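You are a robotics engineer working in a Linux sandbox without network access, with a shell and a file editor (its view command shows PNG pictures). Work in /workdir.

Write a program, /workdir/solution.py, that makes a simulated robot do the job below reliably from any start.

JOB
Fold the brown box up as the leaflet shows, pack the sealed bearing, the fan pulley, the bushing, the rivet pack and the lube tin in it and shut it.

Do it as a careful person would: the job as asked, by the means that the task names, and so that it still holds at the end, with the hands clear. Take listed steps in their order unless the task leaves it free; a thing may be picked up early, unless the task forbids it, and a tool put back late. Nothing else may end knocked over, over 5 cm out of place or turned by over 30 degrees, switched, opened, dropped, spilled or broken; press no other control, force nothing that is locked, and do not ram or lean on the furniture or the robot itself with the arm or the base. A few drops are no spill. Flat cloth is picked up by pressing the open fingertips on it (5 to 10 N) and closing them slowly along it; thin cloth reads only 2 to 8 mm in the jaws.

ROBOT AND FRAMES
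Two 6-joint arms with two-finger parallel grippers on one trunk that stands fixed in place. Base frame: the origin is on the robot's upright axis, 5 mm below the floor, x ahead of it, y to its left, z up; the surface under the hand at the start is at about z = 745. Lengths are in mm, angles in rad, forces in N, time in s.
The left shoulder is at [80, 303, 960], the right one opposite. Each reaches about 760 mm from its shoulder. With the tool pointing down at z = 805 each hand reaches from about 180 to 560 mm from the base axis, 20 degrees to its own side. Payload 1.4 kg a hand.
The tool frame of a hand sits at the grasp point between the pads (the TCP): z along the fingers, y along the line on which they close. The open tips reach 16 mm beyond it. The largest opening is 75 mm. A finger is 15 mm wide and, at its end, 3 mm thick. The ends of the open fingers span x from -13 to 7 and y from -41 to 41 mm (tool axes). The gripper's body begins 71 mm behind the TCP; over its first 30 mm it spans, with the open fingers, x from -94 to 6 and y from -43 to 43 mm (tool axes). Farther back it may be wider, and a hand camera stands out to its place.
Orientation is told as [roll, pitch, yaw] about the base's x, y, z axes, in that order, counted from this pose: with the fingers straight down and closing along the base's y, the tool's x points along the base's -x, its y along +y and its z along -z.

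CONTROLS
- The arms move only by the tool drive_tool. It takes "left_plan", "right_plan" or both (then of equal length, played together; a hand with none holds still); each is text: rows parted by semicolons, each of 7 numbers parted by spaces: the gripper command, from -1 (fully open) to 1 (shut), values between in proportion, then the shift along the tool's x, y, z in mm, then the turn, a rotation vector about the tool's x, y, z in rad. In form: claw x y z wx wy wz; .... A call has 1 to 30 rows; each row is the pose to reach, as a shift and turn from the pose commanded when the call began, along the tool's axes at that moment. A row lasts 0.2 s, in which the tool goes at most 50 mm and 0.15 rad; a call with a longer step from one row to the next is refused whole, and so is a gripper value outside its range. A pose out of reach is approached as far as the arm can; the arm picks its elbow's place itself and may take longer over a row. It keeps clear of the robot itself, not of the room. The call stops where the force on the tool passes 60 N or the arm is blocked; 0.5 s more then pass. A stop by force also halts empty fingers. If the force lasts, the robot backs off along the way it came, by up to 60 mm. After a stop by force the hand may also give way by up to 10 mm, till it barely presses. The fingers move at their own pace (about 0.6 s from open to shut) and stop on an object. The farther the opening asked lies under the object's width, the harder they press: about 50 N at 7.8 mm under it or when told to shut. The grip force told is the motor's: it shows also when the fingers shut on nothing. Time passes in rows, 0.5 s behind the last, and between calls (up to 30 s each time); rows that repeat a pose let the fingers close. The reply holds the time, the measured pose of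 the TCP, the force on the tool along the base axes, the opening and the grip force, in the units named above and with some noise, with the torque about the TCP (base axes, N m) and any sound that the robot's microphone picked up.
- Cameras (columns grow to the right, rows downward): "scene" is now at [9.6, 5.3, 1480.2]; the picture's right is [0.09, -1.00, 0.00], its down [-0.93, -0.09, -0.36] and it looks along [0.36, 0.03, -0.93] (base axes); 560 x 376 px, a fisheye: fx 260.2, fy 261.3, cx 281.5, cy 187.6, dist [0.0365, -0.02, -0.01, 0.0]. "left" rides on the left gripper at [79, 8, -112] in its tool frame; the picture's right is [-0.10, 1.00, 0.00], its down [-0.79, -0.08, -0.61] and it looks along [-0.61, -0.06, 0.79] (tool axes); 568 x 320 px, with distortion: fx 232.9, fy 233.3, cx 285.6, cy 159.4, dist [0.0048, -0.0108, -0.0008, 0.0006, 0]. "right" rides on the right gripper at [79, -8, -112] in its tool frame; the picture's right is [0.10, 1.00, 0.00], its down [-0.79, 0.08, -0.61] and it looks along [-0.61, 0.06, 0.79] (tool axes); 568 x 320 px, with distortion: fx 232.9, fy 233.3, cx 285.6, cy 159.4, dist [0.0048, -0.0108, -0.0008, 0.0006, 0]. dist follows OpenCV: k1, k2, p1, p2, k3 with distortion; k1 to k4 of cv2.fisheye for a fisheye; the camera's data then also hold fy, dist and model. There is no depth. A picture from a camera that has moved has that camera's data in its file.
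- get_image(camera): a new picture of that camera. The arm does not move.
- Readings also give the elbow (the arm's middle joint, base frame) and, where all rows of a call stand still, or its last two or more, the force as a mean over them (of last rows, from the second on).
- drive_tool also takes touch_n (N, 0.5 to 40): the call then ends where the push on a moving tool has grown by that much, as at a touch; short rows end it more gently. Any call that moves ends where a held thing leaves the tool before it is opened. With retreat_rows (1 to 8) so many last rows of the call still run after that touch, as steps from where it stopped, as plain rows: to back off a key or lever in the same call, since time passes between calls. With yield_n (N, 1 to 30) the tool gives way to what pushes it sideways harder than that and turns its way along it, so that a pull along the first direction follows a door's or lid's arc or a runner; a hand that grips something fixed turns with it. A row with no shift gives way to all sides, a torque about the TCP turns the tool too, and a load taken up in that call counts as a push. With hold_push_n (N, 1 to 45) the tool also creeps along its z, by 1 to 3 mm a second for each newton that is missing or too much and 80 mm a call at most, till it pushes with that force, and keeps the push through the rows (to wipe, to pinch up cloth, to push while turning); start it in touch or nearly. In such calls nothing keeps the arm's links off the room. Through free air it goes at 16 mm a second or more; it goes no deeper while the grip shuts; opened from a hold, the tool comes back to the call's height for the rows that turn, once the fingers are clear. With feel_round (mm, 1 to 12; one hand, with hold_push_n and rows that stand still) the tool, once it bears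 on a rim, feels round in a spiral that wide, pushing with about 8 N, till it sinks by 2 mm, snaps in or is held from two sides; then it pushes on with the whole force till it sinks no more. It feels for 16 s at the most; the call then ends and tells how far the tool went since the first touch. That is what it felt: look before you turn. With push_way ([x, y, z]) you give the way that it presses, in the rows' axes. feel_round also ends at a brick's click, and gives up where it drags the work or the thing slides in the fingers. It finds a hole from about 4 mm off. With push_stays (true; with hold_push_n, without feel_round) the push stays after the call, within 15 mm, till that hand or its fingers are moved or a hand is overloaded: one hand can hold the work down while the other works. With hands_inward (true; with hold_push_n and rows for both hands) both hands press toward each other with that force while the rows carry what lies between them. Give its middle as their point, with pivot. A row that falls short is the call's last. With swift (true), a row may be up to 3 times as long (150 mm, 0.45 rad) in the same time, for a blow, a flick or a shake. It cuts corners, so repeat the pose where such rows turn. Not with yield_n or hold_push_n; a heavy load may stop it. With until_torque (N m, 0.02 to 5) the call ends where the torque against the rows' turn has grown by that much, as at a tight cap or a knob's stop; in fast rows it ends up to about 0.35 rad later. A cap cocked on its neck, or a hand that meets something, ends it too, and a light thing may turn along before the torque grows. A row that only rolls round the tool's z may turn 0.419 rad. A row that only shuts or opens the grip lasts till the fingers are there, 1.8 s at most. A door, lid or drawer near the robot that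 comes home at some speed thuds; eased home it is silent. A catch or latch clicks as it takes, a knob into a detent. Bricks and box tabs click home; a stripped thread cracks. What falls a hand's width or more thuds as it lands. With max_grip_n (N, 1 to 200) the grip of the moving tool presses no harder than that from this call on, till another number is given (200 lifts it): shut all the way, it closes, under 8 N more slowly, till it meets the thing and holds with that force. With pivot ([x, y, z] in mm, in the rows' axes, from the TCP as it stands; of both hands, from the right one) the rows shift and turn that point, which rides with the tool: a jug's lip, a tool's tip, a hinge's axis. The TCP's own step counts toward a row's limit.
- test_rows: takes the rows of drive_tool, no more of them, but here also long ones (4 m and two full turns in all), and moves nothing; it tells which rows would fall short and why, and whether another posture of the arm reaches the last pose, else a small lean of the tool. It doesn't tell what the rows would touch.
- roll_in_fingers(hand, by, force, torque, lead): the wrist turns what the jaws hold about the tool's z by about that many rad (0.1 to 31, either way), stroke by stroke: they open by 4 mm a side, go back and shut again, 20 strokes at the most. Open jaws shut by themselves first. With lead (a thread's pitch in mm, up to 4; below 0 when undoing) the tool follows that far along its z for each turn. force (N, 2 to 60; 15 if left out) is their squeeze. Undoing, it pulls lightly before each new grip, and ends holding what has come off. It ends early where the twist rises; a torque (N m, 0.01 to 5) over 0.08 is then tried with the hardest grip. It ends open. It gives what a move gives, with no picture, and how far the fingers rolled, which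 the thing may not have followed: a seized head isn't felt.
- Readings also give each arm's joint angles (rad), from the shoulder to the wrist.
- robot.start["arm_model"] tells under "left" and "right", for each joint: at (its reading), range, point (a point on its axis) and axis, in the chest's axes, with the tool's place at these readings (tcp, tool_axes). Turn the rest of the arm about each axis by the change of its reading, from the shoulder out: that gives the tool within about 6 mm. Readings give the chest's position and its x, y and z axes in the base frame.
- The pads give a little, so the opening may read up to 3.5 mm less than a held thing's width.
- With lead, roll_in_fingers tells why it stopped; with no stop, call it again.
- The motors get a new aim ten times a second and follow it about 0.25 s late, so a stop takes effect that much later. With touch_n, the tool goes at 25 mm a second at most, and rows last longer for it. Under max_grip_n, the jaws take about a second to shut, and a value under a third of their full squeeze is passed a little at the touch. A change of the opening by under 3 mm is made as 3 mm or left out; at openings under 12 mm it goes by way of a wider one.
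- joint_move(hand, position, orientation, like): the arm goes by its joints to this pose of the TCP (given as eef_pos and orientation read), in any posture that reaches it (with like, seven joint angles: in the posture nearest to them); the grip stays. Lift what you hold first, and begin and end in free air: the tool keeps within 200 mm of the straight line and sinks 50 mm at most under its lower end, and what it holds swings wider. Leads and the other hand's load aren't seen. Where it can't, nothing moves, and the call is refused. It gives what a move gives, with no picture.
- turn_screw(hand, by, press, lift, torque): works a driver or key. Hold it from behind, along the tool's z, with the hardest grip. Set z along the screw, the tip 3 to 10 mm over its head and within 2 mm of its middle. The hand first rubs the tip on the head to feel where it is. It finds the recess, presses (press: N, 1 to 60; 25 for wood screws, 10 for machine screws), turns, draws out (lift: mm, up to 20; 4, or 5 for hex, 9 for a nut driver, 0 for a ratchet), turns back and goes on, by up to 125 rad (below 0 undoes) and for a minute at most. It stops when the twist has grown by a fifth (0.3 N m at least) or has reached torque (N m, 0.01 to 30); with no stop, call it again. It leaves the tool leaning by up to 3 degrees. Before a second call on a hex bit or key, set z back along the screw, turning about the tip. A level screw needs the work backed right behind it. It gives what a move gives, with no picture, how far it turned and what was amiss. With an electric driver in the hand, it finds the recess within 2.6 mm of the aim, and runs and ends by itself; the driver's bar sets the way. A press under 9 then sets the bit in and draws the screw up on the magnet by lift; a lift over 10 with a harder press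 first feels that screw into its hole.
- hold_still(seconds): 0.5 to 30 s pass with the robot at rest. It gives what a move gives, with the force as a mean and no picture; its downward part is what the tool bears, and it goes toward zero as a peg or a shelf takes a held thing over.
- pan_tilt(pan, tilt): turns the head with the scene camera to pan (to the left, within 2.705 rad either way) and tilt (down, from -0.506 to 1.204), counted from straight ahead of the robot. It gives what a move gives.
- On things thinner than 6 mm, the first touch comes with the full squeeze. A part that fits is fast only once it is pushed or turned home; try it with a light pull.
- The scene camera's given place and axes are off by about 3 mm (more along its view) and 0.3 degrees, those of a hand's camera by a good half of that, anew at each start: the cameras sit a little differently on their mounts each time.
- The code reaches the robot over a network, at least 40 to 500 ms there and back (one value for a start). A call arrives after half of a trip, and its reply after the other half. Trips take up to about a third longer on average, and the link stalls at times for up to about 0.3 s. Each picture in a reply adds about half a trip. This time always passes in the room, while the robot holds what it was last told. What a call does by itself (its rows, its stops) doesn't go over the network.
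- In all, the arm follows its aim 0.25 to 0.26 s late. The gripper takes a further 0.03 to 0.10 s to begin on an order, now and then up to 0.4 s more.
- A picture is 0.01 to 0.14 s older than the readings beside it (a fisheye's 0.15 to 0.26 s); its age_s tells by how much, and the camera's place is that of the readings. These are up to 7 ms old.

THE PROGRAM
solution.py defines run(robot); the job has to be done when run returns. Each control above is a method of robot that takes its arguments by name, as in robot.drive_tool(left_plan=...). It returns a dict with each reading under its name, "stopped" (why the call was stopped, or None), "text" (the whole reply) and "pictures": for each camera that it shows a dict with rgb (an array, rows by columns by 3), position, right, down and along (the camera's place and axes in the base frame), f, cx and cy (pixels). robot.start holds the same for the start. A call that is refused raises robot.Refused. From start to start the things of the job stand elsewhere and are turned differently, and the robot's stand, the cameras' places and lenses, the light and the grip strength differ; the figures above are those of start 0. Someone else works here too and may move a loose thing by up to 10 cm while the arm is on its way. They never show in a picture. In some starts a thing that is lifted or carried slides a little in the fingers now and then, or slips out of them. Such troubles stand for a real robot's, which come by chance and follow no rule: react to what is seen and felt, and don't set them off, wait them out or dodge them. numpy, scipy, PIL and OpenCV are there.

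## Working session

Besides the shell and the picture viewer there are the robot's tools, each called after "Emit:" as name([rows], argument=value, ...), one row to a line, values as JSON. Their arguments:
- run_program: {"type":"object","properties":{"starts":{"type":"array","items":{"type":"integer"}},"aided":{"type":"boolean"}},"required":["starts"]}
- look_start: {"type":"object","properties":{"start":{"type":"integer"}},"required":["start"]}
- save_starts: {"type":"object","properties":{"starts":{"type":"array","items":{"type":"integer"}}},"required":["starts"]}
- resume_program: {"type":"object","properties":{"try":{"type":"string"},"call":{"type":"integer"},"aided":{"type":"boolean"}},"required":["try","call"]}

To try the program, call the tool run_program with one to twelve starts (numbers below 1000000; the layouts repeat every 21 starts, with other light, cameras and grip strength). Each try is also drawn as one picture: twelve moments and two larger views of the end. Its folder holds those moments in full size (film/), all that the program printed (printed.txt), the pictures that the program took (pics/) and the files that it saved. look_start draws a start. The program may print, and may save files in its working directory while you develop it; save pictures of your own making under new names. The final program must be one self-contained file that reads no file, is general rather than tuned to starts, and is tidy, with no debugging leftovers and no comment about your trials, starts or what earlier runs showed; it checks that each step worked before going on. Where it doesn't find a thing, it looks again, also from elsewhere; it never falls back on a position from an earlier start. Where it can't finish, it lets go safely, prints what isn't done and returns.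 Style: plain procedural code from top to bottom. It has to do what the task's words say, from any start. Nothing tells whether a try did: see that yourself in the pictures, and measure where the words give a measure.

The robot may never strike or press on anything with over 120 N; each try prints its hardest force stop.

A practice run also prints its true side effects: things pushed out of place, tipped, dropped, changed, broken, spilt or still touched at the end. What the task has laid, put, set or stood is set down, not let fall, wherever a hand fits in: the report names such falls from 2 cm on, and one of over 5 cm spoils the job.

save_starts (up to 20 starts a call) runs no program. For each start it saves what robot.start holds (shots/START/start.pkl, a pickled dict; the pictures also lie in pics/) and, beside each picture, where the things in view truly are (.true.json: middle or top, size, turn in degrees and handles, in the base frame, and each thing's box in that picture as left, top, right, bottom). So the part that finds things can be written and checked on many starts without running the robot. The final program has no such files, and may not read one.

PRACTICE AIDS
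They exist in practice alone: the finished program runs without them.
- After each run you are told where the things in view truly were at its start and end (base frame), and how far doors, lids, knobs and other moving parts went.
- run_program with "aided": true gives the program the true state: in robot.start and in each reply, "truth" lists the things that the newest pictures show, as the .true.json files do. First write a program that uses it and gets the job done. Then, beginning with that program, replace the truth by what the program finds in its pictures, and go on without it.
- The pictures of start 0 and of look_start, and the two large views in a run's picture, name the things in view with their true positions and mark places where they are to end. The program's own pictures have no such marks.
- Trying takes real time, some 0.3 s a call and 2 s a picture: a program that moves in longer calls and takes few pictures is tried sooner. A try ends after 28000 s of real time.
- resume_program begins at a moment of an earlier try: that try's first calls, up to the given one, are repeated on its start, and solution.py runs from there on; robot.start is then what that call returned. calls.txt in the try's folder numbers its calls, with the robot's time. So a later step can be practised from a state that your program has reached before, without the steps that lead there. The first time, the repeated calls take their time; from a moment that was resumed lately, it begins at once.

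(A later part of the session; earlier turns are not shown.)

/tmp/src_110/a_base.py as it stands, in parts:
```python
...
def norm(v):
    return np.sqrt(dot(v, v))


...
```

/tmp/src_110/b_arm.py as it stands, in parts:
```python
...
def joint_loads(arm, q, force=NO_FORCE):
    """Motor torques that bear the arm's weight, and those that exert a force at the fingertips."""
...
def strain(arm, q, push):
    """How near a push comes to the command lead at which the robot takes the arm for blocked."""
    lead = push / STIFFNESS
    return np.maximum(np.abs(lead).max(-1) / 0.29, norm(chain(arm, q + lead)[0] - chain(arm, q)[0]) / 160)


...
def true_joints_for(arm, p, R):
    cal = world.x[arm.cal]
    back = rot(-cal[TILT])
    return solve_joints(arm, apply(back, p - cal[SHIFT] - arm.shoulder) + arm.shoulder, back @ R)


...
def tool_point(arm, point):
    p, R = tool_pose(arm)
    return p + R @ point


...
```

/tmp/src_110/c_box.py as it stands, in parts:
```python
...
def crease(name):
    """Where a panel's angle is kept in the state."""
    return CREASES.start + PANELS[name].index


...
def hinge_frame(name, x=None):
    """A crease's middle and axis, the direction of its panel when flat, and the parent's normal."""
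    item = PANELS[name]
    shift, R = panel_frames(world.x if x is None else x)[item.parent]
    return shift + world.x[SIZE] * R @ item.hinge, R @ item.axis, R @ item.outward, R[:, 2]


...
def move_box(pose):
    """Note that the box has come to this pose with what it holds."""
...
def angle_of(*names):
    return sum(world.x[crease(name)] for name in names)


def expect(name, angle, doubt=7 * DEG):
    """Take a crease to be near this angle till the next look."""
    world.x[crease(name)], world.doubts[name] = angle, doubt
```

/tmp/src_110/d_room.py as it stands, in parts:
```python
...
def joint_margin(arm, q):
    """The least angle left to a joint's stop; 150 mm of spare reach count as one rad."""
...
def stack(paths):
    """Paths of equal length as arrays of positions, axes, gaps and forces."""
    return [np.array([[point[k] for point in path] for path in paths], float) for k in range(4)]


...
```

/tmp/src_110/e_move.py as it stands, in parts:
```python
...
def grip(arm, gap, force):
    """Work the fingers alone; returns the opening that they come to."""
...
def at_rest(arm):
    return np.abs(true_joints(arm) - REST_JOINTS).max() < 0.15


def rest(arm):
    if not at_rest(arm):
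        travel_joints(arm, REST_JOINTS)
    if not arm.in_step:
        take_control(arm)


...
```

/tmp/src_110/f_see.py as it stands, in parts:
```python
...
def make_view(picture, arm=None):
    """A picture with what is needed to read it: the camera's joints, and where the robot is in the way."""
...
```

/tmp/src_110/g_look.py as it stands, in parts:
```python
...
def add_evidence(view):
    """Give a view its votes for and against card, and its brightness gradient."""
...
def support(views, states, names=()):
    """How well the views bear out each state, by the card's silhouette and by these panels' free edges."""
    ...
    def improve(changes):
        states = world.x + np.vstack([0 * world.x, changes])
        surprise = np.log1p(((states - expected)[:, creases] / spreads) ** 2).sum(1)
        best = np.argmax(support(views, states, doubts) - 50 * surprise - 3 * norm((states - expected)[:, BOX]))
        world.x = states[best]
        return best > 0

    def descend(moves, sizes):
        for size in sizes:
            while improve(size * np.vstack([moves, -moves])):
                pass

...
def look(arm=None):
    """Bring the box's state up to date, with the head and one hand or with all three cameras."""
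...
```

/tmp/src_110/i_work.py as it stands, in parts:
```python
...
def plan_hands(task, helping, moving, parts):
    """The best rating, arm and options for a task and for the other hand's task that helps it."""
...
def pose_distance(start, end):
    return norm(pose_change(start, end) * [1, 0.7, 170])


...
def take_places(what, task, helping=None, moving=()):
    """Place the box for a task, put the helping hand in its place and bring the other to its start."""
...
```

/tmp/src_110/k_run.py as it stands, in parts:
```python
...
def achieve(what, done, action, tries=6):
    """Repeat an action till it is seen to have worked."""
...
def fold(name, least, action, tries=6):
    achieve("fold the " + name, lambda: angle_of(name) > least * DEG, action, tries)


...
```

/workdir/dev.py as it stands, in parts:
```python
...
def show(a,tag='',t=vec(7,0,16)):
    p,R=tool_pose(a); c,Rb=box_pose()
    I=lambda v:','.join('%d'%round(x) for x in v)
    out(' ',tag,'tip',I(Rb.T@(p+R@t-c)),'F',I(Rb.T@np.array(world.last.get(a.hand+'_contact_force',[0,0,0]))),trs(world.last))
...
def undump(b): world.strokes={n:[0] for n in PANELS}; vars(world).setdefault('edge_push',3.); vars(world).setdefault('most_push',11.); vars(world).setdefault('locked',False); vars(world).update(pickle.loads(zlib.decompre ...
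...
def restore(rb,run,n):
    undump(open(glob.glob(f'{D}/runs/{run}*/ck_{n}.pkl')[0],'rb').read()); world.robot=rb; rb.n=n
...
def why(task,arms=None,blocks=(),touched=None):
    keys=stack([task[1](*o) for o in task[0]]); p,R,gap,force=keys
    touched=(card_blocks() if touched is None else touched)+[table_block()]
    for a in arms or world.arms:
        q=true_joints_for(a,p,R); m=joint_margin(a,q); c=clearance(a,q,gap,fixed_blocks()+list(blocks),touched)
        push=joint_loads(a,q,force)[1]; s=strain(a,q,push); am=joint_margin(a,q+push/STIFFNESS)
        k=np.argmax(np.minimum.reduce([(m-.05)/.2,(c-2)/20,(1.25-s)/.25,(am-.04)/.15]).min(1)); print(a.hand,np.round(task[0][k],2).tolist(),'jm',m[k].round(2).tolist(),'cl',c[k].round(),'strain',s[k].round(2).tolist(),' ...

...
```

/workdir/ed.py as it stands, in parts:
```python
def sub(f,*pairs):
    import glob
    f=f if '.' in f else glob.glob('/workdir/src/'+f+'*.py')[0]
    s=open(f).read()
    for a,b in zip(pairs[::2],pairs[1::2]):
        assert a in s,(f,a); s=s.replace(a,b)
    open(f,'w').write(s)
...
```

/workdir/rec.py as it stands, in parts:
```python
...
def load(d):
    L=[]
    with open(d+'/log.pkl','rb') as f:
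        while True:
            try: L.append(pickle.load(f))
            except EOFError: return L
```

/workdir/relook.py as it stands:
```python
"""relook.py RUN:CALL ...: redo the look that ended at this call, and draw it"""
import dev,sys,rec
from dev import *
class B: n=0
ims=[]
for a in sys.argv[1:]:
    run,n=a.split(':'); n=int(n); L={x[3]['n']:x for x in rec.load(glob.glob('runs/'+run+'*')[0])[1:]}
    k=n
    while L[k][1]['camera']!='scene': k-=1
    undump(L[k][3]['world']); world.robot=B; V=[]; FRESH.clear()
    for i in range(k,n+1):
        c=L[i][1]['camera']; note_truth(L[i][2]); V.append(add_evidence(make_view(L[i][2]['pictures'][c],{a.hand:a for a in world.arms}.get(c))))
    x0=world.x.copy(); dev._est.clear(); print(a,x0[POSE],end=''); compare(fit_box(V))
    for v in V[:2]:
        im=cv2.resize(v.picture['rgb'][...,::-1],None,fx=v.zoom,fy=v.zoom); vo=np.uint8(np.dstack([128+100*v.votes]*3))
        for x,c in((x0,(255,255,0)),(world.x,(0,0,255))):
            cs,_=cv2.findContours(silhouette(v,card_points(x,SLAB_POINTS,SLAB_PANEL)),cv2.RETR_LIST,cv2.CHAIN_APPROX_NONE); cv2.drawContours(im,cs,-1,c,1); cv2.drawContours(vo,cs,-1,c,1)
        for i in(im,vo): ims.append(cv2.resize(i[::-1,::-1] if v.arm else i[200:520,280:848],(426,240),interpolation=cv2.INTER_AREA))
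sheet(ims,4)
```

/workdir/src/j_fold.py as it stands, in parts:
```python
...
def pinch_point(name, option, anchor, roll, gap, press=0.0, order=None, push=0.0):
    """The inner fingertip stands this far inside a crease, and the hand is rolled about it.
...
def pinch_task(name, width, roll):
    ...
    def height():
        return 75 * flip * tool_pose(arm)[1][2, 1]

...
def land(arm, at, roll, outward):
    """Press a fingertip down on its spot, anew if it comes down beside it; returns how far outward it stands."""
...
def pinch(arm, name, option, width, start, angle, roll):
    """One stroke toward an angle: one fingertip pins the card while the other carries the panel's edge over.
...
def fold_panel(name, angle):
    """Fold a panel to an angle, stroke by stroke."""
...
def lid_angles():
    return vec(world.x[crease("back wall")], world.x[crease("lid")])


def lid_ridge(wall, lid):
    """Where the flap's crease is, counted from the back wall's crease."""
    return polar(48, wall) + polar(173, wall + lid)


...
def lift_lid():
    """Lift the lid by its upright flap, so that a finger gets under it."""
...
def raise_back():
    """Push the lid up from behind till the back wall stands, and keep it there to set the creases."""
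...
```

```bash
cd /workdir && sed -n "/fold the right side/,/front ear/p" runs/101_start75/log.txt | grep -v "^L" | cut -c1-130 | head -36;  sed -n "/fold the front wall/,/raise the front/p" runs/110_start88/log.txt | grep -v "^L" | cut -c1-130 | head -16
```

```text
## 166 fold the right side t325
slide [410. -120. -3.]
park fan pulley r [443. -296.5 743.1 0. 0.3] [375. -475. 743.1 0. 0.3]
carry 38.26654653634273
see fan pulley 0.79 [1. 0.] 52.0 err [5. -2.]
above [1.2 1.7 0.8]
 at tip -56,-260,-2 F 0,0,7 Lbe=-22 Lfe=-22 Ls=89 box=(509,-29,743,-4,0)
see fan pulley 0.62 [-1. 1.] 52.0 err [4. -0.]
miss [0.3 1.9 -0. ]
width 52.2
 put tip -117,-440,-1 F 0,-1,4 
see fan pulley 0.81 [0. 1.] 52.0 err [4. -2.]
park bushing r [344.5 -216. 743.1 0.8 0.6] [625. -400. 743.1 1.6 0.6]
carry 38.17895148517596
see bushing 0.81 [0. -1.5] 35.0 err [4. -4.]
above [0.1 -0.3 0.9]
 at tip -165,-192,-2 F -1,0,6 
see bushing 0.70 [2.5 -2.5] 35.0 err [6. -6.]
miss [5.8 -1.9 -0. ]
width 33.9
 put tip 125,-360,-2 F -4,2,11 
see bushing 0.81 [0. 0.] 35.0 err [6. -3.]
choose slide the box l ['left side',1.0,0.0,0.0,-1.0,0.2] 0.99
plan fold the right side r [25.0,-1.0,0.0] [] 0.74
tilt -2.3-2.3..[61.5]-2.6..[54.3]-1.6..[48.6]-0.4.....-2.8 11.5
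 pinch 3,19 e9 [48.6 42.6 0.1 7.4] want 0 tip 78,-21,0 F 5,3,23 Ls=87 box=(389,-108,743,-4,0)
tilt -2.8-2.8..[64.8]-2.7.[57.0]-1.8...[47.4]-0.6.....-3.1 15.5
 pinch -1,19 e9 [47.1 39.6 0.1 6.7] want 0 tip 75,-22,0 F 3,1,25 box=(369,-102,743,-5,0)
## 273 fold the right side t529
plan fold the right side r [0.0,-1.0,0.0] [] 0.98
tilt -2.3-2.3..[62.1]-2.7.[54.3]-1.6.[45.9]-1.4....-2.3 14.6
 pinch 5,19 e9 [45.6 39.6 0.1 0.8] want 0 tip 86,3,0 F 7,2,23 box=(356,-101,743,-5,0)
tilt -2.7-2.7...[60.9]-1.7...[52.8]0.1.[48.9]1.1..........-3.4 10.6
 pinch 3,19 e9 [48.9 42. 0.1 3.7] want 0 tip 81,4,0 F 5,1,25 box=(337,-96,743,-6,0)
## 337 fold the right side t640
slide [410. -120. -3.]
## 453 fold the front wall t900
plan lift the inner wall l [0.0,1.0,0.0] [] 0.98
tilt -2.7-2.7......[66.8]-0.8..........-2.9 15.5
 pinch 1,14 e11 [66.6 46.8 0.1 14.3] want 0 tip 5,-111,2 F 9,-8,24 Lfe=115 Ls=92 Rbe=90 box=(433,45,745,165,0)
## 486 fold the front wall t945
plan lift the inner wall l [0.0,1.0,0.0] [] 0.98
tilt -2.6-2.6....[62.1]-1.7.......-2.6 11.2
 pinch 4,14 e11 [62.1 41.9 0. -3.3] want 0 tip -4,-132,2 F 7,-9,22 Lfe=110 Ls=90 box=(434,39,745,166,0)
## 514 fold the front wall t986
plan lift the inner wall l [0.0,1.0,0.0] [] 0.98
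tilt -2.7-2.7....[65.3]-2.1.......-2.9 11.8
 pinch 2,14 e11 [65. 47.6 0. -6.5] want 0 tip -2,-133,2 F 6,-11,22 I=4 Lfe=117 Ls=88 box=(434,35,745,166,0)
## 542 fold the front wall t1028
plan lift the inner wall l [0.0,1.0,0.0] [] 0.98
tilt -2.7-2.7....[63.7]-2.6-2.6 16.5
CUT stopped in row 24 (left hand): the held thing left the tool; the commanded pose is now the measured one
```

```bash
cd /workdir && cat ed.py exp_from.py stub.py exp_full.py; cat > e1.py <<'E'
from ed import sub
sub('j_fold','''    def tilt_to(goal):''','''    def outer_tip():
        return tool_point(arm, vec(0, flip * arm.read_gap / 2, 16))

    def tilt_to(goal):''',
'''    on_table = height()
    for _ in range(3):
        tilt_to(height() + 0.25)
        gap = grip(arm, 45, 9)
        steps.append("[%.1f]" % gap)  # DEV
''','''    on_table, set_down = height(), outer_tip()
    for _ in range(3):
        tilt_to(height() + 0.25)
        gap = grip(arm, 45, 9)
        steps.append("[%.1f %.0f]" % (gap, norm(outer_tip() - set_down)))  # DEV
        if norm(outer_tip() - set_down) > 9:
            break
''',
'''        lifted = strokes[-1] or angle_of(name) > 33 * DEG''','''        lifted = any(strokes[-2:]) or angle_of(name) > 33 * DEG''',
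'''vec(70, 54) * DEG, (1, 0.7))''','''vec(70, 62, 54) * DEG, (1, 0.7))''')
sub('g_look','''    descend(np.vstack([steps, np.diff(steps[3:], axis=0)]), (4, 1.5, 0.6))
''','''    edge_kept = steps[3:] + 0.45 * np.reshape([hinge_frame(name)[2][:2] for name in doubts], (-1, 2)) @ steps[:2]
    descend(np.vstack([steps, np.diff(steps[3:], axis=0), edge_kept]), (4, 1.5, 0.6))
''')
sub('k_run','''    achieve("lift the lid", lambda: angle_of("back wall", "lid") > 14 * DEG, lift_lid)
    achieve("raise the back wall", lambda: angle_of("back wall", "lid") > 42 * DEG, raise_back)
''','''    achieve("raise the back wall", lambda: angle_of("back wall", "lid") > 42 * DEG,
            lambda: raise_back() if lid_ridge(*lid_angles())[1] > 28 else lift_lid(), 10)
''')
E
./py e1.py; ./py relook.py 110_start91:642 110_start91:662 110_start91:764 110_start91:1000 110_start85:730 110_start85:770 110_start85:830
```

```text
def sub(f,*pairs):
    import glob
    f=f if '.' in f else glob.glob('/workdir/src/'+f+'*.py')[0]
    s=open(f).read()
    for a,b in zip(pairs[::2],pairs[1::2]):
        assert a in s,(f,a); s=s.replace(a,b)
    open(f,'w').write(s)
def cut(f,a,b,new):
    """replace from a up to (not including) b"""
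    import glob
    f=f if '.' in f else glob.glob('/workdir/src/'+f+'*.py')[0]
    s=open(f).read(); i=s.index(a); j=s.index(b,i+1) if b else len(s)
    open(f,'w').write(s[:i]+new+s[j:])
import dev,os
from dev import *
RUN,CK='095_start66',1042
def run(rb):
    restore(rb,RUN,CK)
    for f in (fold_tray,fold_front,fold_lid,pack_parts,shut_box)[3*world.tray_ready:]: f()
    checkpoint('end')
import sys,traceback
sys.path.insert(0,'/workdir')
import rec, exp, dev
def run(robot):
    dev.LOGF=open('log.txt','w')
    try: exp.run(rec.Rec(robot))
    except Exception as e:
        t=('EXC',repr(e),[f'{f.name}:{f.lineno}' for f in traceback.extract_tb(e.__traceback__)[1:]]); print(*t); dev.out(*t)
import dev
from dev import *
def run(rb): dev.run(rb); checkpoint('end')
110_start91:642 [ 399.4 -147.1   -0. ]L0 0.92 Ls89 Rs90 Lfe90 Rfe90 Lbe87 Rbe94 F89 T82 I98 Fl27(36) Lw98 Rw97 @401,-158,0 err6,3,3,1
110_start91:662 [ 400.9 -157.6   -0. ]L0 0.89 Ls89 Rs90 Lfe90 Rfe90 Lbe87 Rbe94 F89 T82 I98 Fl34(48) Lw98 Rw97 @401,-159,0 err6,2,3,1
110_start91:764 [ 400.9 -162.3   -0. ]L0 0.78 Ls89 Rs90 Lfe90 Rfe90 Lbe87 Rbe94 F89 T82 I98 Fl30(61) Lw98 Rw97 @401,-162,0 err5,-5,3,0
110_start91:1000 [ 403.  -158.9    0. ]L0 0.74 Ls89 Rs90 Lfe90 Rfe90 Lbe87 Rbe29(92) F89 T82(79) I98 Fl31(70) Lw96 Rw101(96) @404,-157,0 err5,-9,3,0
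110_start85:730 [453.4 127.8   3.2]L0 0.89 Ls89 Rs89 Lfe90 Rfe90 Lbe93 Rbe90 F91 T82(79) I98 B15 Fl62(59) Lw100 Rw97 @455,127,183 err0,2,1,0
110_start85:770 [458.2 131.3   3.2]L0 0.90 Ls89 Rs89 Lfe90 Rfe90 Lbe93 Rbe90 F91 T82(79) I98 B16 Lid-6 Fl62(59) Lw100 Rw97 @460,128,182 err0,3,1,0
110_start85:830 [462.6 127.7   3.2]L0 0.91 Ls89 Rs89 Lfe90 Rfe90 Lbe93 Rbe90 F91 T82(79) I98 B17(14) Lid-4 Fl62 Lw100 Rw97 @467,125,183 err0,1,1,0
```

```bash
cd /workdir && cat > t27.py <<'E'
import dev,sys,rec
from dev import *
class B: n=0
run,n=sys.argv[1].split(':'); n=int(n); L={x[3]['n']:x for x in rec.load(glob.glob('runs/'+run+'*')[0])[1:]}
k=n
while L[k][1]['camera']!='scene': k-=1
undump(L[k][3]['world']); world.robot=B; V=[]
for i in range(k,n+1):
    c=L[i][1]['camera']; V.append(add_evidence(make_view(L[i][2]['pictures'][c],{a.hand:a for a in world.arms}.get(c))))
print(world.doubts, world.x[crease('flap')]/DEG, world.x[SIZE])
x0=world.x.copy()
for vs in (V[:1],V[1:],V):
  base=support(vs,x0[None],['flap'])[0]
  for a in range(20,75,8):
    S=np.tile(x0,(12,1)); S[:,crease('flap')]=a*DEG; S[:,POSE[1]]+=np.arange(-2,22,2)
    print(a,(support(vs,S,['flap'])-base).round().astype(int))
  print()
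E
./py t27.py 110_start91:764
```

```text
{'flap': 0.2617993877991494} 25.756808922185762 0.9992868965685873
20 [ -162   -15    99   168   147    39  -144  -354  -584  -811 -1062 -1354]
28 [ -151     9   132   215   187    79  -100  -308  -545  -780 -1024 -1298]
36 [ -148    30   178   267   254   151   -20  -230  -475  -712  -960 -1225]
44 [ -178    27   206   323   330   246    72  -136  -367  -617  -872 -1140]
52 [ -250   -24   191   343   390   326   179   -14  -239  -487  -745 -1020]
60 [-338 -108  110  295  383  361  259   97 -109 -335 -598 -870]
68 [-423 -206   17  195  292  307  256  144  -16 -220 -448 -701]

20 [ -540   -50  -672 -1046 -1283 -1544 -1815 -2191 -2702 -3231 -3757 -4276]
28 [ -590   -16  -431  -825 -1195 -1477 -1772 -2157 -2685 -3230 -3767 -4302]
36 [-1344  -237   147  -513  -828 -1212 -1553 -1940 -2494 -3074 -3639 -4189]
44 [-1929 -1236   -89   366  -300  -713 -1111 -1538 -2115 -2719 -3313 -3878]
52 [-2698 -2060 -1381  -389   554   336  -454  -908 -1532 -2139 -2770 -3361]
60 [-3632 -3012 -2364 -1718 -1018    28   897   209  -600 -1338 -2005 -2620]
68 [-4736 -4085 -3419 -2816 -2167 -1502  -826    98   797    59  -919 -1660]

20 [ -702   -65  -572  -878 -1136 -1504 -1959 -2545 -3286 -4042 -4819 -5630]
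28 [ -740    -7  -299  -610 -1008 -1399 -1872 -2465 -3231 -4010 -4791 -5600]
36 [-1492  -207   325  -246  -574 -1061 -1573 -2170 -2968 -3786 -4599 -5413]
44 [-2106 -1209   117   689    30  -467 -1039 -1674 -2483 -3336 -4186 -5018]
52 [-2948 -2084 -1190   -45   945   662  -274  -922 -1771 -2625 -3515 -4381]
60 [-3970 -3120 -2254 -1423  -635   389  1156   306  -709 -1673 -2603 -3490]
68 [-5159 -4292 -3402 -2622 -1874 -1194  -570   242   781  -161 -1367 -2362]
```

```bash
cd /workdir && cat > e1.py <<'E'
from ed import sub
sub('g_look','''    edge_kept = steps[3:] + 0.45 * np.reshape([hinge_frame(name)[2][:2] for name in doubts], (-1, 2)) @ steps[:2]
    descend(np.vstack([steps, np.diff(steps[3:], axis=0), edge_kept]), (4, 1.5, 0.6))
''','''    descend(np.vstack([steps, np.diff(steps[3:], axis=0)]), (4, 1.5, 0.6))
''','''    if any(at_rest(arm) for arm in world.arms):             # else one hand keeps the box in its place
        descend(steps[:3], (12, 4, 1.5))
    for step, index, spread in zip(steps[3:], creases, spreads):
        changes = np.arange(-12 * spread, 12 * spread, 2.5 * DEG)
        improve(np.outer(changes[np.abs(world.x[index] + changes - 55 * DEG) < 65 * DEG] / DEG, step))
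''','''    loose = any(at_rest(arm) for arm in world.arms)         # else one hand keeps the box in its place
    descend(steps[:3], (12, 4, 1.5) * loose)
    for step, (name, spread) in zip(steps[3:], doubts.items()):
        changes = np.arange(-12 * spread, 12 * spread, 2.5 * DEG)
        changes = changes[np.abs(angle_of(name) + changes - 55 * DEG) < 65 * DEG] / DEG
        outward = hinge_frame(name)[2][:2] @ steps[:2]      # a shift of the box can pass for a change of the angle
        shares = (0, 0.15, 0.3, 0.45, 0.6) if loose and spread > 10 * DEG else [0]
        improve(np.vstack([np.outer(changes, step + share * outward) for share in shares]))
''')
E
./py e1.py; grep -n "def expect" -A4 src/*.py; grep -n "def angle_of" -A3 src/*.py; time ./py relook.py 110_start91:642 110_start91:662 110_start91:764 110_start91:1000 110_start90:444 110_start90:600 110_start90:750; ls -la ev2.pkl; nproc
```

```text
src/c_box.py:109:def expect(name, angle, doubt=7 * DEG):
src/c_box.py-110-    """Take a crease to be near this angle till the next look."""
src/c_box.py-111-    world.x[crease(name)], world.doubts[name] = angle, doubt
src/c_box.py-112-
src/c_box.py-113-
src/c_box.py:105:def angle_of(*names):
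src/c_box.py-106-    return sum(world.x[crease(name)] for name in names)
src/c_box.py-107-
src/c_box.py-108-
110_start91:642 [ 399.4 -147.1   -0. ]L0 0.92 Ls89 Rs90 Lfe90 Rfe90 Lbe87 Rbe94 F89 T82 I98 Fl27(36) Lw98 Rw97 @401,-158,0 err6,3,3,1
110_start91:662 [ 400.9 -157.6   -0. ]L0 0.91 Ls89 Rs90 Lfe90 Rfe90 Lbe87 Rbe94 F89 T82 I98 Fl41(48) Lw98 Rw97 @401,-158,0 err6,3,3,1
110_start91:764 [ 400.9 -162.3   -0. ]L0 0.90 Ls89 Rs90 Lfe90 Rfe90 Lbe87 Rbe94 F89 T82 I98 Fl61 Lw98 Rw97 @401,-152,0 err5,5,3,0
110_start91:1000 [ 403.  -158.9    0. ]L0 0.86 Ls89 Rs90 Lfe90 Rfe90 Lbe87 Rbe29(92) F89 T82(79) I98 Fl63(70) Lw96 Rw101(96) @402,-146,0 err3,2,3,0
110_start90:444 [ 414.  -117.5   -0. ]L0 0.94 Ls84(81) @399,-114,-4 err-2,-2,1,0
110_start90:600 [337.3 -99.3  -0.1]L0 0.96 Ls84(80) @332,-98,-8 err-2,-2,1,0
110_start90:750 [ 357.2 -109.9   -0.1]L0 0.94 Ls84(81) Rs-2(4) @344,-104,-8 err0,0,1,1
-rw-r--r-- 1 agent agent 13203463 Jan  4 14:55 ev2.pkl
2
real	0m6.523s
user	0m5.735s
sys	0m0.681s
```

```bash
cd /workdir && cat > exp.py <<'E'
import dev,os
from dev import *
def run(rb):
    s=os.getcwd().split('start')[-1].split('_')[0]
    restore(rb,*{'90':('110_start90',461),'75':('101_start75',273)}[s]); dev.LOGF=None
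    dev.place_box=lambda *a,**k:0
    name='right side'; task=pinch_task(name,48,31*DEG)
    arm,option=take_places(name,task); strokes=world.strokes[name]
    for push in (3,3,0,6,6):
        world.edge_push=push
        r=pinch(arm,name,option,48*world.x[SIZE],np.clip(angle_of(name),0,5*DEG),142*DEG,31*DEG)
        expect(name,.5*max(strokes),15*DEG); look(arm)
        if r: break
    rest(arm)
E
```

```text
(no output)
```

Emit:
resume_program(try="110_start90", call=461, aided=true)

```text
start 90: the program ran to its end; ended at 839 s after 58 calls; force stops 0; side effects: none; picture: runs/111_start90/film.png
truly, at the start (base frame, mm): brown box middle [477.0, 45.0, 733.0], turned -24.0 degrees; sealed bearing middle [610.0, -186.0, 740.0], turned -79.0 degrees; brown box inside top [478.0, 46.0, 734.0], turned -24.0 degrees; fan pulley middle [392.0, -250.0, 742.0], turned 65.0 degrees; bushing middle [447.0, -372.0, 740.0], turned 111.0 degrees; rivet pack middle [353.0, 332.0, 743.0], turned 172.0 degrees; lube tin middle [381.0, 547.0, 742.0], turned 67.0 degrees; brown box left back ear middle [410.0, 201.0, 733.0], turned to 0.0 degrees (shut 90.0, open 0.0); brown box inner wall middle [407.0, -110.0, 733.0], turned to 0.0 degrees (shut 90.0, open 0.0); brown box wall top middle [418.0, -86.0, 733.0], turned to -0.0 degrees (shut 90.0, open 0.0); brown box left lid wing middle [466.0, 302.0, 733.0], turned to 0.0 degrees (shut 90.0, open 0.0); brown box front wall middle [430.0, -61.0, 733.0], turned to -0.0 degrees (shut 90.0, open 0.0); brown box left side middle [363.0, 97.0, 733.0], turned to 0.0 degrees (shut 90.0, open 0.0); brown box left front ear middle [314.0, -10.0, 733.0], turned to -0.0 degrees (shut 90.0, open 0.0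); brown box back wall middle [525.0, 150.0, 733.0], turned to -0.0 degrees (shut 90.0, open 0.0); brown box right front ear middle [543.0, -114.0, 733.0], turned to -0.0 degrees (shut 90.0, open 0.0)
truly, at the end (base frame, mm): brown box middle [369.0, -103.0, 733.0], turned -6.0 degrees; sealed bearing middle [557.0, -455.0, 740.0], turned -129.0 degrees; brown box inside top [369.0, -101.0, 735.0], turned -6.0 degrees; fan pulley middle [377.0, -472.0, 742.0], turned 64.0 degrees; bushing middle [447.0, -372.0, 740.0], turned 111.0 degrees; rivet pack middle [353.0, 332.0, 743.0], turned 172.0 degrees; lube tin middle [381.0, 547.0, 742.0], turned 67.0 degrees; brown box left front ear middle [251.0, -208.0, 757.0], turned to -0.4 degrees (shut 90.0, open 0.0); brown box inner wall middle [350.0, -272.0, 733.0], turned to -0.0 degrees (shut 90.0, open 0.0); brown box wall top middle [353.0, -245.0, 733.0], turned to -0.0 degrees (shut 90.0, open 0.0); brown box front wall middle [356.0, -218.0, 733.0], turned to 0.2 degrees (shut 90.0, open 0.0); brown box left lid wing middle [279.0, 138.0, 733.0], turned to 0.0 degrees (shut 90.0, open 0.0); brown box left side middle [264.0, -92.0, 757.0], turned to 80.5 degrees (shut 90.0, open 0.0); brown box lid flap middle [406.0, 227.0, 733.0], turned to 0.0 degrees (shut 90.0, open 0.0); brown box lid middle [394.0, 122.0, 733.0], turned to -0.0 degrees (shut 90.0, open 0.0); brown box right front ear middle [480.0, -234.0, 740.0], turned to 0.1 degrees (shut 90.0, open 0.0)
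truly, parts that move: brown box left back ear turns from 90 (shut) to 0 (open) degrees: 0 at the start, -6.2 to 0 on the way, -0.4 at the end; brown box inner wall turns from 90 (shut) to 0 (open) degrees: 0 at the start, 0 to 0 on the way, -0 at the end; brown box wall top turns from 90 (shut) to 0 (open) degrees: -0 at the start, -0 to -0 on the way, -0 at the end; brown box left lid wing turns from 90 (shut) to 0 (open) degrees: 0 at the start, 0 to 0 on the way, 0 at the end; brown box front wall turns from 90 (shut) to 0 (open) degrees: -0 at the start, -0 to 0.3 on the way, 0.2 at the end; brown box left side turns from 90 (shut) to 0 (open) degrees: 0 at the start, 0 to 137.5 on the way, 80.5 at the end; brown box left front ear turns from 90 (shut) to 0 (open) degrees: -0 at the start, -6.2 to -0 on the way, -0.4 at the end; brown box back wall turns from 90 (shut) to 0 (open) degrees: -0 at the start, -0.1 to 0.1 on the way, 0 at the end
plan right side r [0.0,-1.0,0.0] [] 0.96
L464 0.94 Ls84(81) @389,-113,-4 err-3,-2,1,0
tilt -3.3-3.3...[64.2 11]-3.2-3.2 9.5
 pinch 2,19 e3 [64.2 45.2 0.1 -4.3] want 0 tip 88,3,-3 F 5,2,23 Ls=81 box=(391,-111,733,-4,0)
tilt -3.5-3.5.[64.2 9]-3.1...[57.0 12]-2.4...-3.4 11.8
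 pinch -2,19 e3 [57. 40.7 0. -10.7] want 0 tip 91,2,-3 F 7,2,22 Rs=4 box=(384,-109,733,-5,0)
L493 0.94 Rs2 @381,-110,-5
tilt -3.0-3.0..[60.4 14]-3.9-3.9 12.9
 pinch 2,19 e0 [60.4 44.1 0.1 -9.4] want 0 tip 93,4,-2 F 4,1,25 Rs=7 box=(380,-107,733,-5,0)
L503 0.93 @375,-107,-5
tilt -3.2-3.2....[65.0 11]-3.6-3.6 7.2
 pinch 6 -1,19 e6 [65. 47.1 5.6 -8.7] want 45 tip 89,5,-2 F 8,1,23 Rs=42 box=(371,-104,733,-6,0)
L518 0.94 Rs16 @366,-105,-6
```

```bash
cd /workdir && cat > e1.py <<'E'
from ed import sub
sub('i_work','''def take_places(what, task, helping=None, moving=()):''','''def take_places(what, task, helping=None, moving=(), pull=1.0):''',
'''lambda: plan_hands(task, helping, moving, [])[0])
''','''lambda: plan_hands(task, helping, moving, [])[0], pull)
''')
sub('j_fold','''def pinch_task(name, width, roll):''','''def pinch_task(name, width, roll, push=0.0):''',
'''                pinch_point(name, option, 67 - width, 0, 75, PINCH_PRESS),
''','''                pinch_point(name, option, 67 - width, 0, 75, PINCH_PRESS + push, push=push),
''',
'''def meet_edge(arm, at, flip):''','''def vain_strokes(name):
    """How many strokes in a row have failed to catch a panel's edge."""
    return np.append(world.strokes[name][:0:-1], 1).nonzero()[0][0]


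def prepare_pinch(name, width, roll):
    """Bring a hand to a panel; if its edge keeps getting away, the box goes where the arm can press harder."""
    push, pull = (7, 0.2) if vain_strokes(name) >= 3 else (0, 1)
    return take_places("fold the " + name, pinch_task(name, width, roll, push), pull=pull)


def meet_edge(arm, at, flip):''',
'''    arm, option = take_places("fold the " + name, pinch_task(name, width, 31 * DEG))
''','''    arm, option = prepare_pinch(name, width, 31 * DEG)
''',
'''        if reached == angle or pose_distance(pose, world.x[POSE]) > 25:''','''        if reached == angle or pose_distance(pose, world.x[POSE]) > 25 or vain_strokes(name) == 3:''',
'''    arm, option = take_places("lift the inner wall", pinch_task("wall top", 53, 42 * DEG))
''','''    arm, option = prepare_pinch("wall top", 53, 42 * DEG)
''',
'''    world.edge_push = min(push + 3 * (flat and arm.in_step and (slid < -9 or not reached)), world.most_push)
''','''    if flat and arm.in_step:        # the push is right when the fingertip and the card begin to slide together
        push += 3 if slid < (-9 if reached else -6) else -3 * (slid > -1 and not reached and push > 2)
    world.edge_push = min(push, world.most_push)
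''',
'''    show(arm, "pinch%s, %.0f %s%d %s want %.0f" % (world.landings, anchor, "pe"[int(flat)], push,''','''    show(arm, "pinch%s, %.0f %s%d %s want %.0f" % (world.landings, anchor, "pe"[int(flat)], pushed,''',
'''    landed = land(arm, at,''','''    pushed = push  # DEV
    landed = land(arm, at,''')
E
./py e1.py; cat > exp.py <<'E'
import dev,os
from dev import *
def run(rb):
    restore(rb,'110_start90',461); dev.LOGF=None; world.edge_push=5
    name='right side'; world.strokes[name].append(0); print(world.strokes[name],vain_strokes(name),vain_strokes('left side'),vain_strokes('flap'))
    fold(name, 72, lambda: fold_panel(name, 142 * DEG), 4)
E
```

```text
(no output)
```

Emit:
resume_program(try="110_start90", call=461, aided=true)

```text
start 90: the program ran to its end; ended at 923 s after 101 calls; force stops 0; side effects: none; picture: runs/112_start90/film.png
truly, at the start (base frame, mm): brown box middle [477.0, 45.0, 733.0], turned -24.0 degrees; sealed bearing middle [610.0, -186.0, 740.0], turned -79.0 degrees; brown box inside top [478.0, 46.0, 734.0], turned -24.0 degrees; fan pulley middle [392.0, -250.0, 742.0], turned 65.0 degrees; bushing middle [447.0, -372.0, 740.0], turned 111.0 degrees; rivet pack middle [353.0, 332.0, 743.0], turned 172.0 degrees; lube tin middle [381.0, 547.0, 742.0], turned 67.0 degrees; brown box left back ear middle [410.0, 201.0, 733.0], turned to 0.0 degrees (shut 90.0, open 0.0); brown box inner wall middle [407.0, -110.0, 733.0], turned to 0.0 degrees (shut 90.0, open 0.0); brown box wall top middle [418.0, -86.0, 733.0], turned to -0.0 degrees (shut 90.0, open 0.0); brown box left lid wing middle [466.0, 302.0, 733.0], turned to 0.0 degrees (shut 90.0, open 0.0); brown box front wall middle [430.0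, -61.0, 733.0], turned to -0.0 degrees (shut 90.0, open 0.0); brown box left side middle [363.0, 97.0, 733.0], turned to 0.0 degrees (shut 90.0, open 0.0); brown box left front ear middle [314.0, -10.0, 733.0], turned to -0.0 degrees (shut 90.0, open 0.0); brown box back wall middle [525.0, 150.0, 733.0], turned to -0.0 degrees (shut 90.0, open 0.0); brown box right front ear middle [543.0, -114.0, 733.0], turned to -0.0 degrees (shut 90.0, open 0.0)
truly, at the end (base frame, mm): brown box middle [350.0, -98.0, 733.0], turned -7.0 degrees; sealed bearing middle [557.0, -455.0, 740.0], turned -129.0 degrees; brown box inside top [350.0, -97.0, 735.0], turned -7.0 degrees; fan pulley middle [377.0, -472.0, 742.0], turned 64.0 degrees; bushing middle [447.0, -372.0, 740.0], turned 111.0 degrees; rivet pack middle [353.0, 332.0, 743.0], turned 172.0 degrees; lube tin middle [381.0, 547.0, 742.0], turned 67.0 degrees; brown box left front ear middle [230.0, -201.0, 757.0], turned to -0.4 degrees (shut 90.0, open 0.0); brown box inner wall middle [328.0, -267.0, 733.0], turned to -0.0 degrees (shut 90.0, open 0.0); brown box wall top middle [332.0, -240.0, 733.0], turned to -0.0 degrees (shut 90.0, open 0.0); brown box front wall middle [335.0, -213.0, 733.0], turned to 0.1 degrees (shut 90.0, open 0.0); brown box left lid wing middle [264.0, 144.0, 733.0], turned to 0.0 degrees (shut 90.0, open 0.0); brown box lid flap middle [392.0, 231.0, 733.0], turned to 0.0 degrees (shut 90.0, open 0.0); brown box left side middle [245.0, -85.0, 757.0], turned to 80.2 degrees (shut 90.0, open 0.0); brown box right front ear middle [440.0, -228.0, 757.0], turned to -0.4 degrees (shut 90.0, open 0.0); brown box lid middle [378.0, 126.0, 733.0], turned to -0.0 degrees (shut 90.0, open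 0.0)
truly, parts that move: brown box left back ear turns from 90 (shut) to 0 (open) degrees: 0 at the start, -0.4 to 0 on the way, -0.4 at the end; brown box inner wall turns from 90 (shut) to 0 (open) degrees: 0 at the start, 0 to 0 on the way, -0 at the end; brown box wall top turns from 90 (shut) to 0 (open) degrees: -0 at the start, -0 to -0 on the way, -0 at the end; brown box left lid wing turns from 90 (shut) to 0 (open) degrees: 0 at the start, 0 to 0 on the way, 0 at the end; brown box front wall turns from 90 (shut) to 0 (open) degrees: -0 at the start, -0 to 0.3 on the way, 0.1 at the end; brown box left side turns from 90 (shut) to 0 (open) degrees: 0 at the start, 0 to 81 on the way, 80.2 at the end; brown box left front ear turns from 90 (shut) to 0 (open) degrees: -0 at the start, -0.4 to -0 on the way, -0.4 at the end; brown box back wall turns from 90 (shut) to 0 (open) degrees: -0 at the start, -0 to 0.1 on the way, 0 at the end
[0, np.float64(0.0), np.float64(0.0), 0] 3 0 0
## 461 fold the right side t0
plan fold the right side r [0.0,-1.0,0.0] [] 0.97
L464 0.94 Ls84(81) @389,-113,-4 err-3,-2,1,0
tilt -3.3-3.3..[64.2 10]-3.8-3.8 8.4
 pinch 2,19 e5 [64.2 47.5 0.1 -4.5] want 0 tip 88,1,-3 F 6,1,23 Ls=81 Rs=2 box=(388,-110,733,-5,0)
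tilt -3.5-3.5.[63.1 10]-4.0-4.0 8.3
 pinch 0,19 e5 [63.1 46.4 0. -7.4] want 0 tip 89,3,-2 F 7,0,22 Rs=4 box=(385,-109,733,-5,0)
L483 0.93 Rs1(4) @380,-109,-5
tilt -2.5-2.5...[61.2 15]-3.4-3.4 21.2
 pinch 3,19 e8 [61.2 41.4 0.1 -4.6] want 0 tip 90,5,-2 F 8,1,21 Rs=8 box=(375,-106,733,-6,0)
L494 0.92 Rs2(8) @370,-105,-5
tilt -3.5-3.5...[65.4 10]-3.9-3.9 6.3
 pinch -2,19 e8 [65.4 49. 0. -3.1] want 0 tip 83,2,-2 F 7,2,24 Rs=40 box=(361,-102,733,-6,0)
L505 0.91 Rs2(16) @359,-103,-6
## 509 fold the right side t822
plan fold the right side r [0.0,-1.0,0.0] [] 0.98
tilt -3.2-3.2...[61.6 13]-3.5-3.5 7.8
 pinch 0,19 e8 [61.6 46. 5.5 -4.1] want 45 tip 86,5,-2 F 10,3,23 Rs=52 box=(353,-99,733,-7,0)
L523 0.95 Rs21 @350,-101,-7
 pinch -1,22 p8 [64.2 53.6 6.5 -1.1] want 68 tip 79,4,-5 F 5,1,24 Rs=65
L531 0.95 Rs31
 pinch 2,26 p8 [64.2 36.1 0.1 2.6] want 83 tip 75,2,-4 F 5,1,25 Rs=98
L539 0.95 Rs43(48)
 pinch 3,32 p8 [54.7 29.3 0. 1.6] want 115 tip 70,4,-3 F 6,1,26 Rs=115
L547 0.95 Rs58
 pinch 2,41 p8 [46.7 22.4 3.3 0.7] want 142 tip 65,5,-1 F 3,0,22 Rbe=-6 Rfe=-6 Rs=138
L558 0.95 Rs84(81)
```

```bash
cd /workdir && cat > t26.py <<'E'
from dev import *
undump(open('runs/110_start90/ck_461.pkl','rb').read())
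name='right side'; arm=world.arms[1]
for pose in ((390,-113,-4),(410,-120,-3),(350,-120,-25)):
  move_box(vec(*pose)*[1,1,DEG])
  for o in ((0,-1,2*DEG),(0,-1,10*DEG),(0,1,2*DEG)):
    for P,push in((33,0),(40,7)):
        pts=[pinch_point(name,o,19,r*DEG,64,P,None,push) for r in(0,6,12,20,31)]
        p,R,g,f=(v[0] for v in stack([pts])); q=true_joints_for(arm,p,R); pu=joint_loads(arm,q,f)[1]
        print(pose,o[1],round(o[2]/DEG),P,push,strain(arm,q,pu).round(2).tolist(),(pu/STIFFNESS)[0].round(2).tolist(),joint_margin(arm,q).min().round(2))
move_box(vec(390,-113,-4*DEG))
print(plan_hands(pinch_task(name,48,31*DEG,7),None,(),[])[::2]); why(pinch_task(name,48,31*DEG,7))
E
./py t26.py
```

```text
(390, -113, -4) -1 2 33 0 [0.65, 0.69, 0.76, 0.88, 1.05] [0.0, 0.18, 0.08, -0.17, -0.05, -0.01] 0.28
(390, -113, -4) -1 2 40 7 [0.97, 1.06, 1.17, 1.33, 1.53] [0.02, 0.23, 0.12, -0.05, -0.12, 0.02] 0.28
(390, -113, -4) -1 10 33 0 [0.66, 0.72, 0.82, 0.96, 1.16] [0.0, 0.18, 0.08, -0.11, 0.01, -0.02] 0.39
(390, -113, -4) -1 10 40 7 [1.02, 1.13, 1.27, 1.45, 1.67] [0.02, 0.23, 0.13, 0.03, -0.05, 0.01] 0.39
(390, -113, -4) 1 2 33 0 [0.73, 0.8, 0.9, 1.06, 1.29] [0.0, 0.17, 0.08, -0.07, 0.17, 0.01] 0.08
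(390, -113, -4) 1 2 40 7 [1.1, 1.22, 1.37, 1.58, 2.0] [0.02, 0.23, 0.13, 0.08, 0.16, -0.03] 0.08
(410, -120, -3) -1 2 33 0 [0.7, 0.74, 0.81, 0.93, 1.11] [0.0, 0.18, 0.08, -0.16, -0.05, -0.01] 0.17
(410, -120, -3) -1 2 40 7 [1.02, 1.12, 1.23, 1.4, 1.61] [0.02, 0.24, 0.12, -0.04, -0.13, 0.02] 0.17
(410, -120, -3) -1 10 33 0 [0.7, 0.77, 0.86, 1.01, 1.21] [0.0, 0.18, 0.08, -0.11, 0.0, -0.02] 0.27
(410, -120, -3) -1 10 40 7 [1.07, 1.18, 1.32, 1.51, 1.74] [0.02, 0.24, 0.13, 0.03, -0.05, 0.01] 0.27
(410, -120, -3) 1 2 33 0 [0.77, 0.83, 0.93, 1.1, 1.33] [0.0, 0.18, 0.09, -0.08, 0.17, 0.01] 0.13
(410, -120, -3) 1 2 40 7 [1.14, 1.26, 1.41, 1.62, 2.02] [0.02, 0.24, 0.13, 0.08, 0.16, -0.03] 0.13
(350, -120, -25) -1 2 33 0 [0.6, 0.52, 0.56, 0.65, 0.8] [0.0, 0.15, 0.07, -0.17, 0.0, -0.01] 0.66
(350, -120, -25) -1 2 40 7 [0.74, 0.81, 0.9, 1.01, 1.28] [0.02, 0.2, 0.1, -0.09, -0.09, 0.02] 0.66
(350, -120, -25) -1 10 33 0 [0.52, 0.57, 0.65, 0.76, 0.88] [0.0, 0.15, 0.07, -0.1, 0.05, -0.02] 0.83
(350, -120, -25) -1 10 40 7 [0.82, 0.92, 1.02, 1.15, 1.28] [0.02, 0.2, 0.11, 0.01, -0.04, 0.01] 0.83
(350, -120, -25) 1 2 33 0 [0.62, 0.69, 0.79, 0.92, 1.09] [0.0, 0.15, 0.08, -0.02, 0.18, 0.01] -0.32
(350, -120, -25) 1 2 40 7 [0.96, 1.08, 1.21, 1.37, 1.66] [0.02, 0.2, 0.12, 0.11, 0.14, -0.02] -0.32
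(np.float64(2.9517339519565278), (0, -1, np.float64(0.03490658503988659)))
left [-25.0, 1.0, 0.35] jm [0.05, -0.12, 0.49, 0.63] cl [61.  3. 74. 66.] strain [0.0, 1.26, 1.37, 1.32] aim [0.05, -0.02, 0.6, 0.76]
right [25.0, -1.0, 0.03] jm [0.69, 0.32, 1.09, 0.97] cl [126.  84.  75.  68.] strain [0.0, 0.93, 0.92, 0.86] aim [0.69, 0.42, 1.0, 0.89]
```

```bash
cd /workdir && cat > e1.py <<'E'
from ed import sub
sub('j_fold','''                pinch_point(name, option, 67 - width, 0, 75, PINCH_PRESS + push, push=push),
''','''                pinch_point(name, option, 67 - width, 0, 75, PINCH_PRESS),
                pinch_point(name, option, 67 - width, 15 * DEG, 65, PINCH_PRESS + push, push=push),
''')
E
./py e1.py; cat > exp.py <<'E'
import dev,os
from dev import *
def run(rb):
    restore(rb,'110_start90',461); dev.LOGF=None; world.edge_push=5
    name='right side'; world.strokes[name].append(0)
    fold(name, 30, lambda: fold_panel(name, 142 * DEG), 2)
E
```

```text
(no output)
```

Emit:
resume_program(try="110_start90", call=461, aided=true)

```text
start 90: the program ran to its end; ended at 1079 s after 208 calls; force stops 0; side effects: none; picture: runs/113_start90/film.png
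truly, at the start (base frame, mm): brown box middle [477.0, 45.0, 733.0], turned -24.0 degrees; sealed bearing middle [610.0, -186.0, 740.0], turned -79.0 degrees; brown box inside top [478.0, 46.0, 734.0], turned -24.0 degrees; fan pulley middle [392.0, -250.0, 742.0], turned 65.0 degrees; bushing middle [447.0, -372.0, 740.0], turned 111.0 degrees; rivet pack middle [353.0, 332.0, 743.0], turned 172.0 degrees; lube tin middle [381.0, 547.0, 742.0], turned 67.0 degrees; brown box left back ear middle [410.0, 201.0, 733.0], turned to 0.0 degrees (shut 90.0, open 0.0); brown box inner wall middle [407.0, -110.0, 733.0], turned to 0.0 degrees (shut 90.0, open 0.0); brown box wall top middle [418.0, -86.0, 733.0], turned to -0.0 degrees (shut 90.0, open 0.0); brown box left lid wing middle [466.0, 302.0, 733.0], turned to 0.0 degrees (shut 90.0, open 0.0); brown box front wall middle [430.0, -61.0, 733.0], turned to -0.0 degrees (shut 90.0, open 0.0); brown box left side middle [363.0, 97.0, 733.0], turned to 0.0 degrees (shut 90.0, open 0.0); brown box left front ear middle [314.0, -10.0, 733.0], turned to -0.0 degrees (shut 90.0, open 0.0); brown box back wall middle [525.0, 150.0, 733.0], turned to -0.0 degrees (shut 90.0, open 0.0); brown box right front ear middle [543.0, -114.0, 733.0], turned to -0.0 degrees (shut 90.0, open 0.0)
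truly, at the end (base frame, mm): brown box middle [336.0, -37.0, 733.0], turned -30.0 degrees; sealed bearing middle [557.0, -455.0, 740.0], turned -129.0 degrees; brown box inside top [336.0, -36.0, 735.0], turned -30.0 degrees; fan pulley middle [377.0, -472.0, 742.0], turned 64.0 degrees; bushing middle [447.0, -372.0, 740.0], turned 111.0 degrees; rivet pack middle [353.0, 332.0, 743.0], turned 172.0 degrees; lube tin middle [381.0, 547.0, 742.0], turned 67.0 degrees; brown box inner wall middle [250.0, -184.0, 733.0], turned to -0.0 degrees (shut 90.0, open 0.0); brown box wall top middle [263.0, -161.0, 733.0], turned to -0.0 degrees (shut 90.0, open 0.0); brown box left lid wing middle [351.0, 220.0, 733.0], turned to 0.0 degrees (shut 90.0, open 0.0); brown box front wall middle [277.0, -137.0, 733.0], turned to 0.1 degrees (shut 90.0, open 0.0); brown box left back ear middle [302.0, 116.0, 757.0], turned to -0.4 degrees (shut 90.0, open 0.0); brown box left front ear middle [185.0, -85.0, 757.0], turned to -0.4 degrees (shut 90.0, open 0.0); brown box right front ear middle [384.0, -201.0, 738.0], turned to 0.2 degrees (shut 90.0, open 0.0); brown box left side middle [244.0, 16.0, 757.0], turned to 80.1 degrees (shut 90.0, open 0.0); brown box lid middle [449.0, 159.0, 733.0], turned to -0.1 degrees (shut 90.0, open 0.0)
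truly, parts that move: brown box left back ear turns from 90 (shut) to 0 (open) degrees: 0 at the start, -0.4 to 0 on the way, -0.4 at the end; brown box inner wall turns from 90 (shut) to 0 (open) degrees: 0 at the start, 0 to 0 on the way, -0 at the end; brown box wall top turns from 90 (shut) to 0 (open) degrees: -0 at the start, -0 to -0 on the way, -0 at the end; brown box left lid wing turns from 90 (shut) to 0 (open) degrees: 0 at the start, 0 to 0 on the way, 0 at the end; brown box front wall turns from 90 (shut) to 0 (open) degrees: -0 at the start, -0 to 0.3 on the way, 0.1 at the end; brown box left side turns from 90 (shut) to 0 (open) degrees: 0 at the start, 0 to 85.5 on the way, 80.1 at the end; brown box left front ear turns from 90 (shut) to 0 (open) degrees: -0 at the start, -0.4 to -0 on the way, -0.4 at the end; brown box back wall turns from 90 (shut) to 0 (open) degrees: -0 at the start, -0.4 to 0.2 on the way, 0 at the end
## 461 fold the right side t0
slide [385. -80. -23.]
choose slide the box l ['left side',1.0,0.0,0.0,-1.0,0.2] 0.99
L464 0.91 Ls84(81) @387,-114,-4 err-5,-3,1,0
L473 0.95 @388,-78,-22
plan fold the right side r [25.0,-1.0,0.0] [] 0.67
tilt -2.7-2.7...[63.1 11]-2.8-2.8 21.3
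 pinch 3,19 e5 [63.1 43.3 0. -5. ] want 0 tip 90,-21,-3 F 6,2,26 Ls=81 box=(390,-75,733,-23,0)
L487 0.93 @383,-75,-23
tilt -2.6-2.6....[62.3 14]-2.9-2.9 8.0
 pinch 3,19 e5 [62.3 42.9 0. -0.8] want 0 tip 86,-20,-3 F 6,2,27 box=(386,-72,733,-23,0)
tilt -2.9-2.9..[61.6 12]-3.6-3.6 21.2
 pinch 3,19 e2 [61.6 42.2 0. -5.8] want 0 tip 90,-22,-4 F 5,2,27 
L509 0.93 @378,-72,-24
tilt -3.1-3.1...[63.1 12]-3.0-3.0 11.8
 pinch 1,19 e2 [63.1 44.1 0. -2.5] want 0 tip 86,-24,-4 F 4,3,27 box=(381,-69,733,-25,0)
tilt -3.1-3.1..[64.6 10]-3.5-3.5 9.6
 pinch 0,19 e2 [64.6 45.6 0.1 -5.8] want 0 tip 88,-21,-2 F 4,1,28 box=(378,-67,733,-25,0)
L530 0.93 Rs5(0) @373,-70,-25
tilt -3.0-3.0...[63.8 11]-2.6...-3.2 5.9
 pinch 4,19 e2 [63.8 42.9 0. -5.2] want 0 tip 91,-22,-2 F 4,2,27 box=(375,-65,733,-26,0)
L544 0.91 Rs0 @371,-65,-26
tilt -3.0-3.0....[65.4 9]-2.9-2.9 15.7
 pinch -1,19 e2 [65. 47.5 0.1 -2.6] want 0 tip 84,-26,-4 F 4,2,29 
tilt -3.1-3.1...[63.1 12]-3.2-3.2 10.6
 pinch 1,19 e2 [63.1 44.5 0.1 -5.6] want 0 tip 89,-21,-2 F 5,2,27 box=(372,-62,733,-26,0)
L569 0.93 Rs4(0) @366,-64,-27
## 573 fold the right side t935
plan fold the right side r [0.0,-1.0,0.0] [] 0.98
tilt -3.2-3.2...[65.4 9]-2.9.....-3.5 15.5
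 pinch 0,19 e2 [65. 44.8 0.1 -7.9] want 0 tip 89,3,-3 F 5,1,28 box=(368,-60,733,-27,0)
tilt -2.8-2.8....[63.1 14]-2.0.....-2.8 11.1
 pinch 3,19 e5 [63.1 46. 0.1 -4.6] want 0 tip 89,4,-2 F 5,2,26 Rs=2 box=(363,-57,733,-28,0)
L611 0.93 @358,-58,-28
tilt -3.1-3.1...[63.5 9]-2.5....-3.3 11.7
 pinch 0,19 e5 [63.5 43.7 0. -7.9] want 0 tip 89,3,-2 F 5,2,26 box=(360,-54,733,-28,0)
tilt -2.8-2.8....[63.8 11]-1.9.......-2.7 10.8
 pinch 1,19 e8 [63.8 43.7 0.1 -7.8] want 0 tip 90,4,-2 F 6,2,24 Rs=8 box=(354,-50,733,-29,0)
L645 0.92 Rs9 @347,-49,-29
tilt -2.9-2.9....[63.1 10]-1.6........-3.6 11.0
 pinch 0,19 e11 [63.1 45.6 6.2 -0.5] want 48 tip 83,7,-2 F 7,2,23 Rs=35 box=(336,-37,733,-30,0)
L665 0.91 Rs8(13) @334,-38,-30
EXC Failed('could not fold the right side') ['run:6', 'fold:38', 'achieve:34']
EXC Failed('could not fold the right side') ['run:6','fold:38','achieve:34']
```

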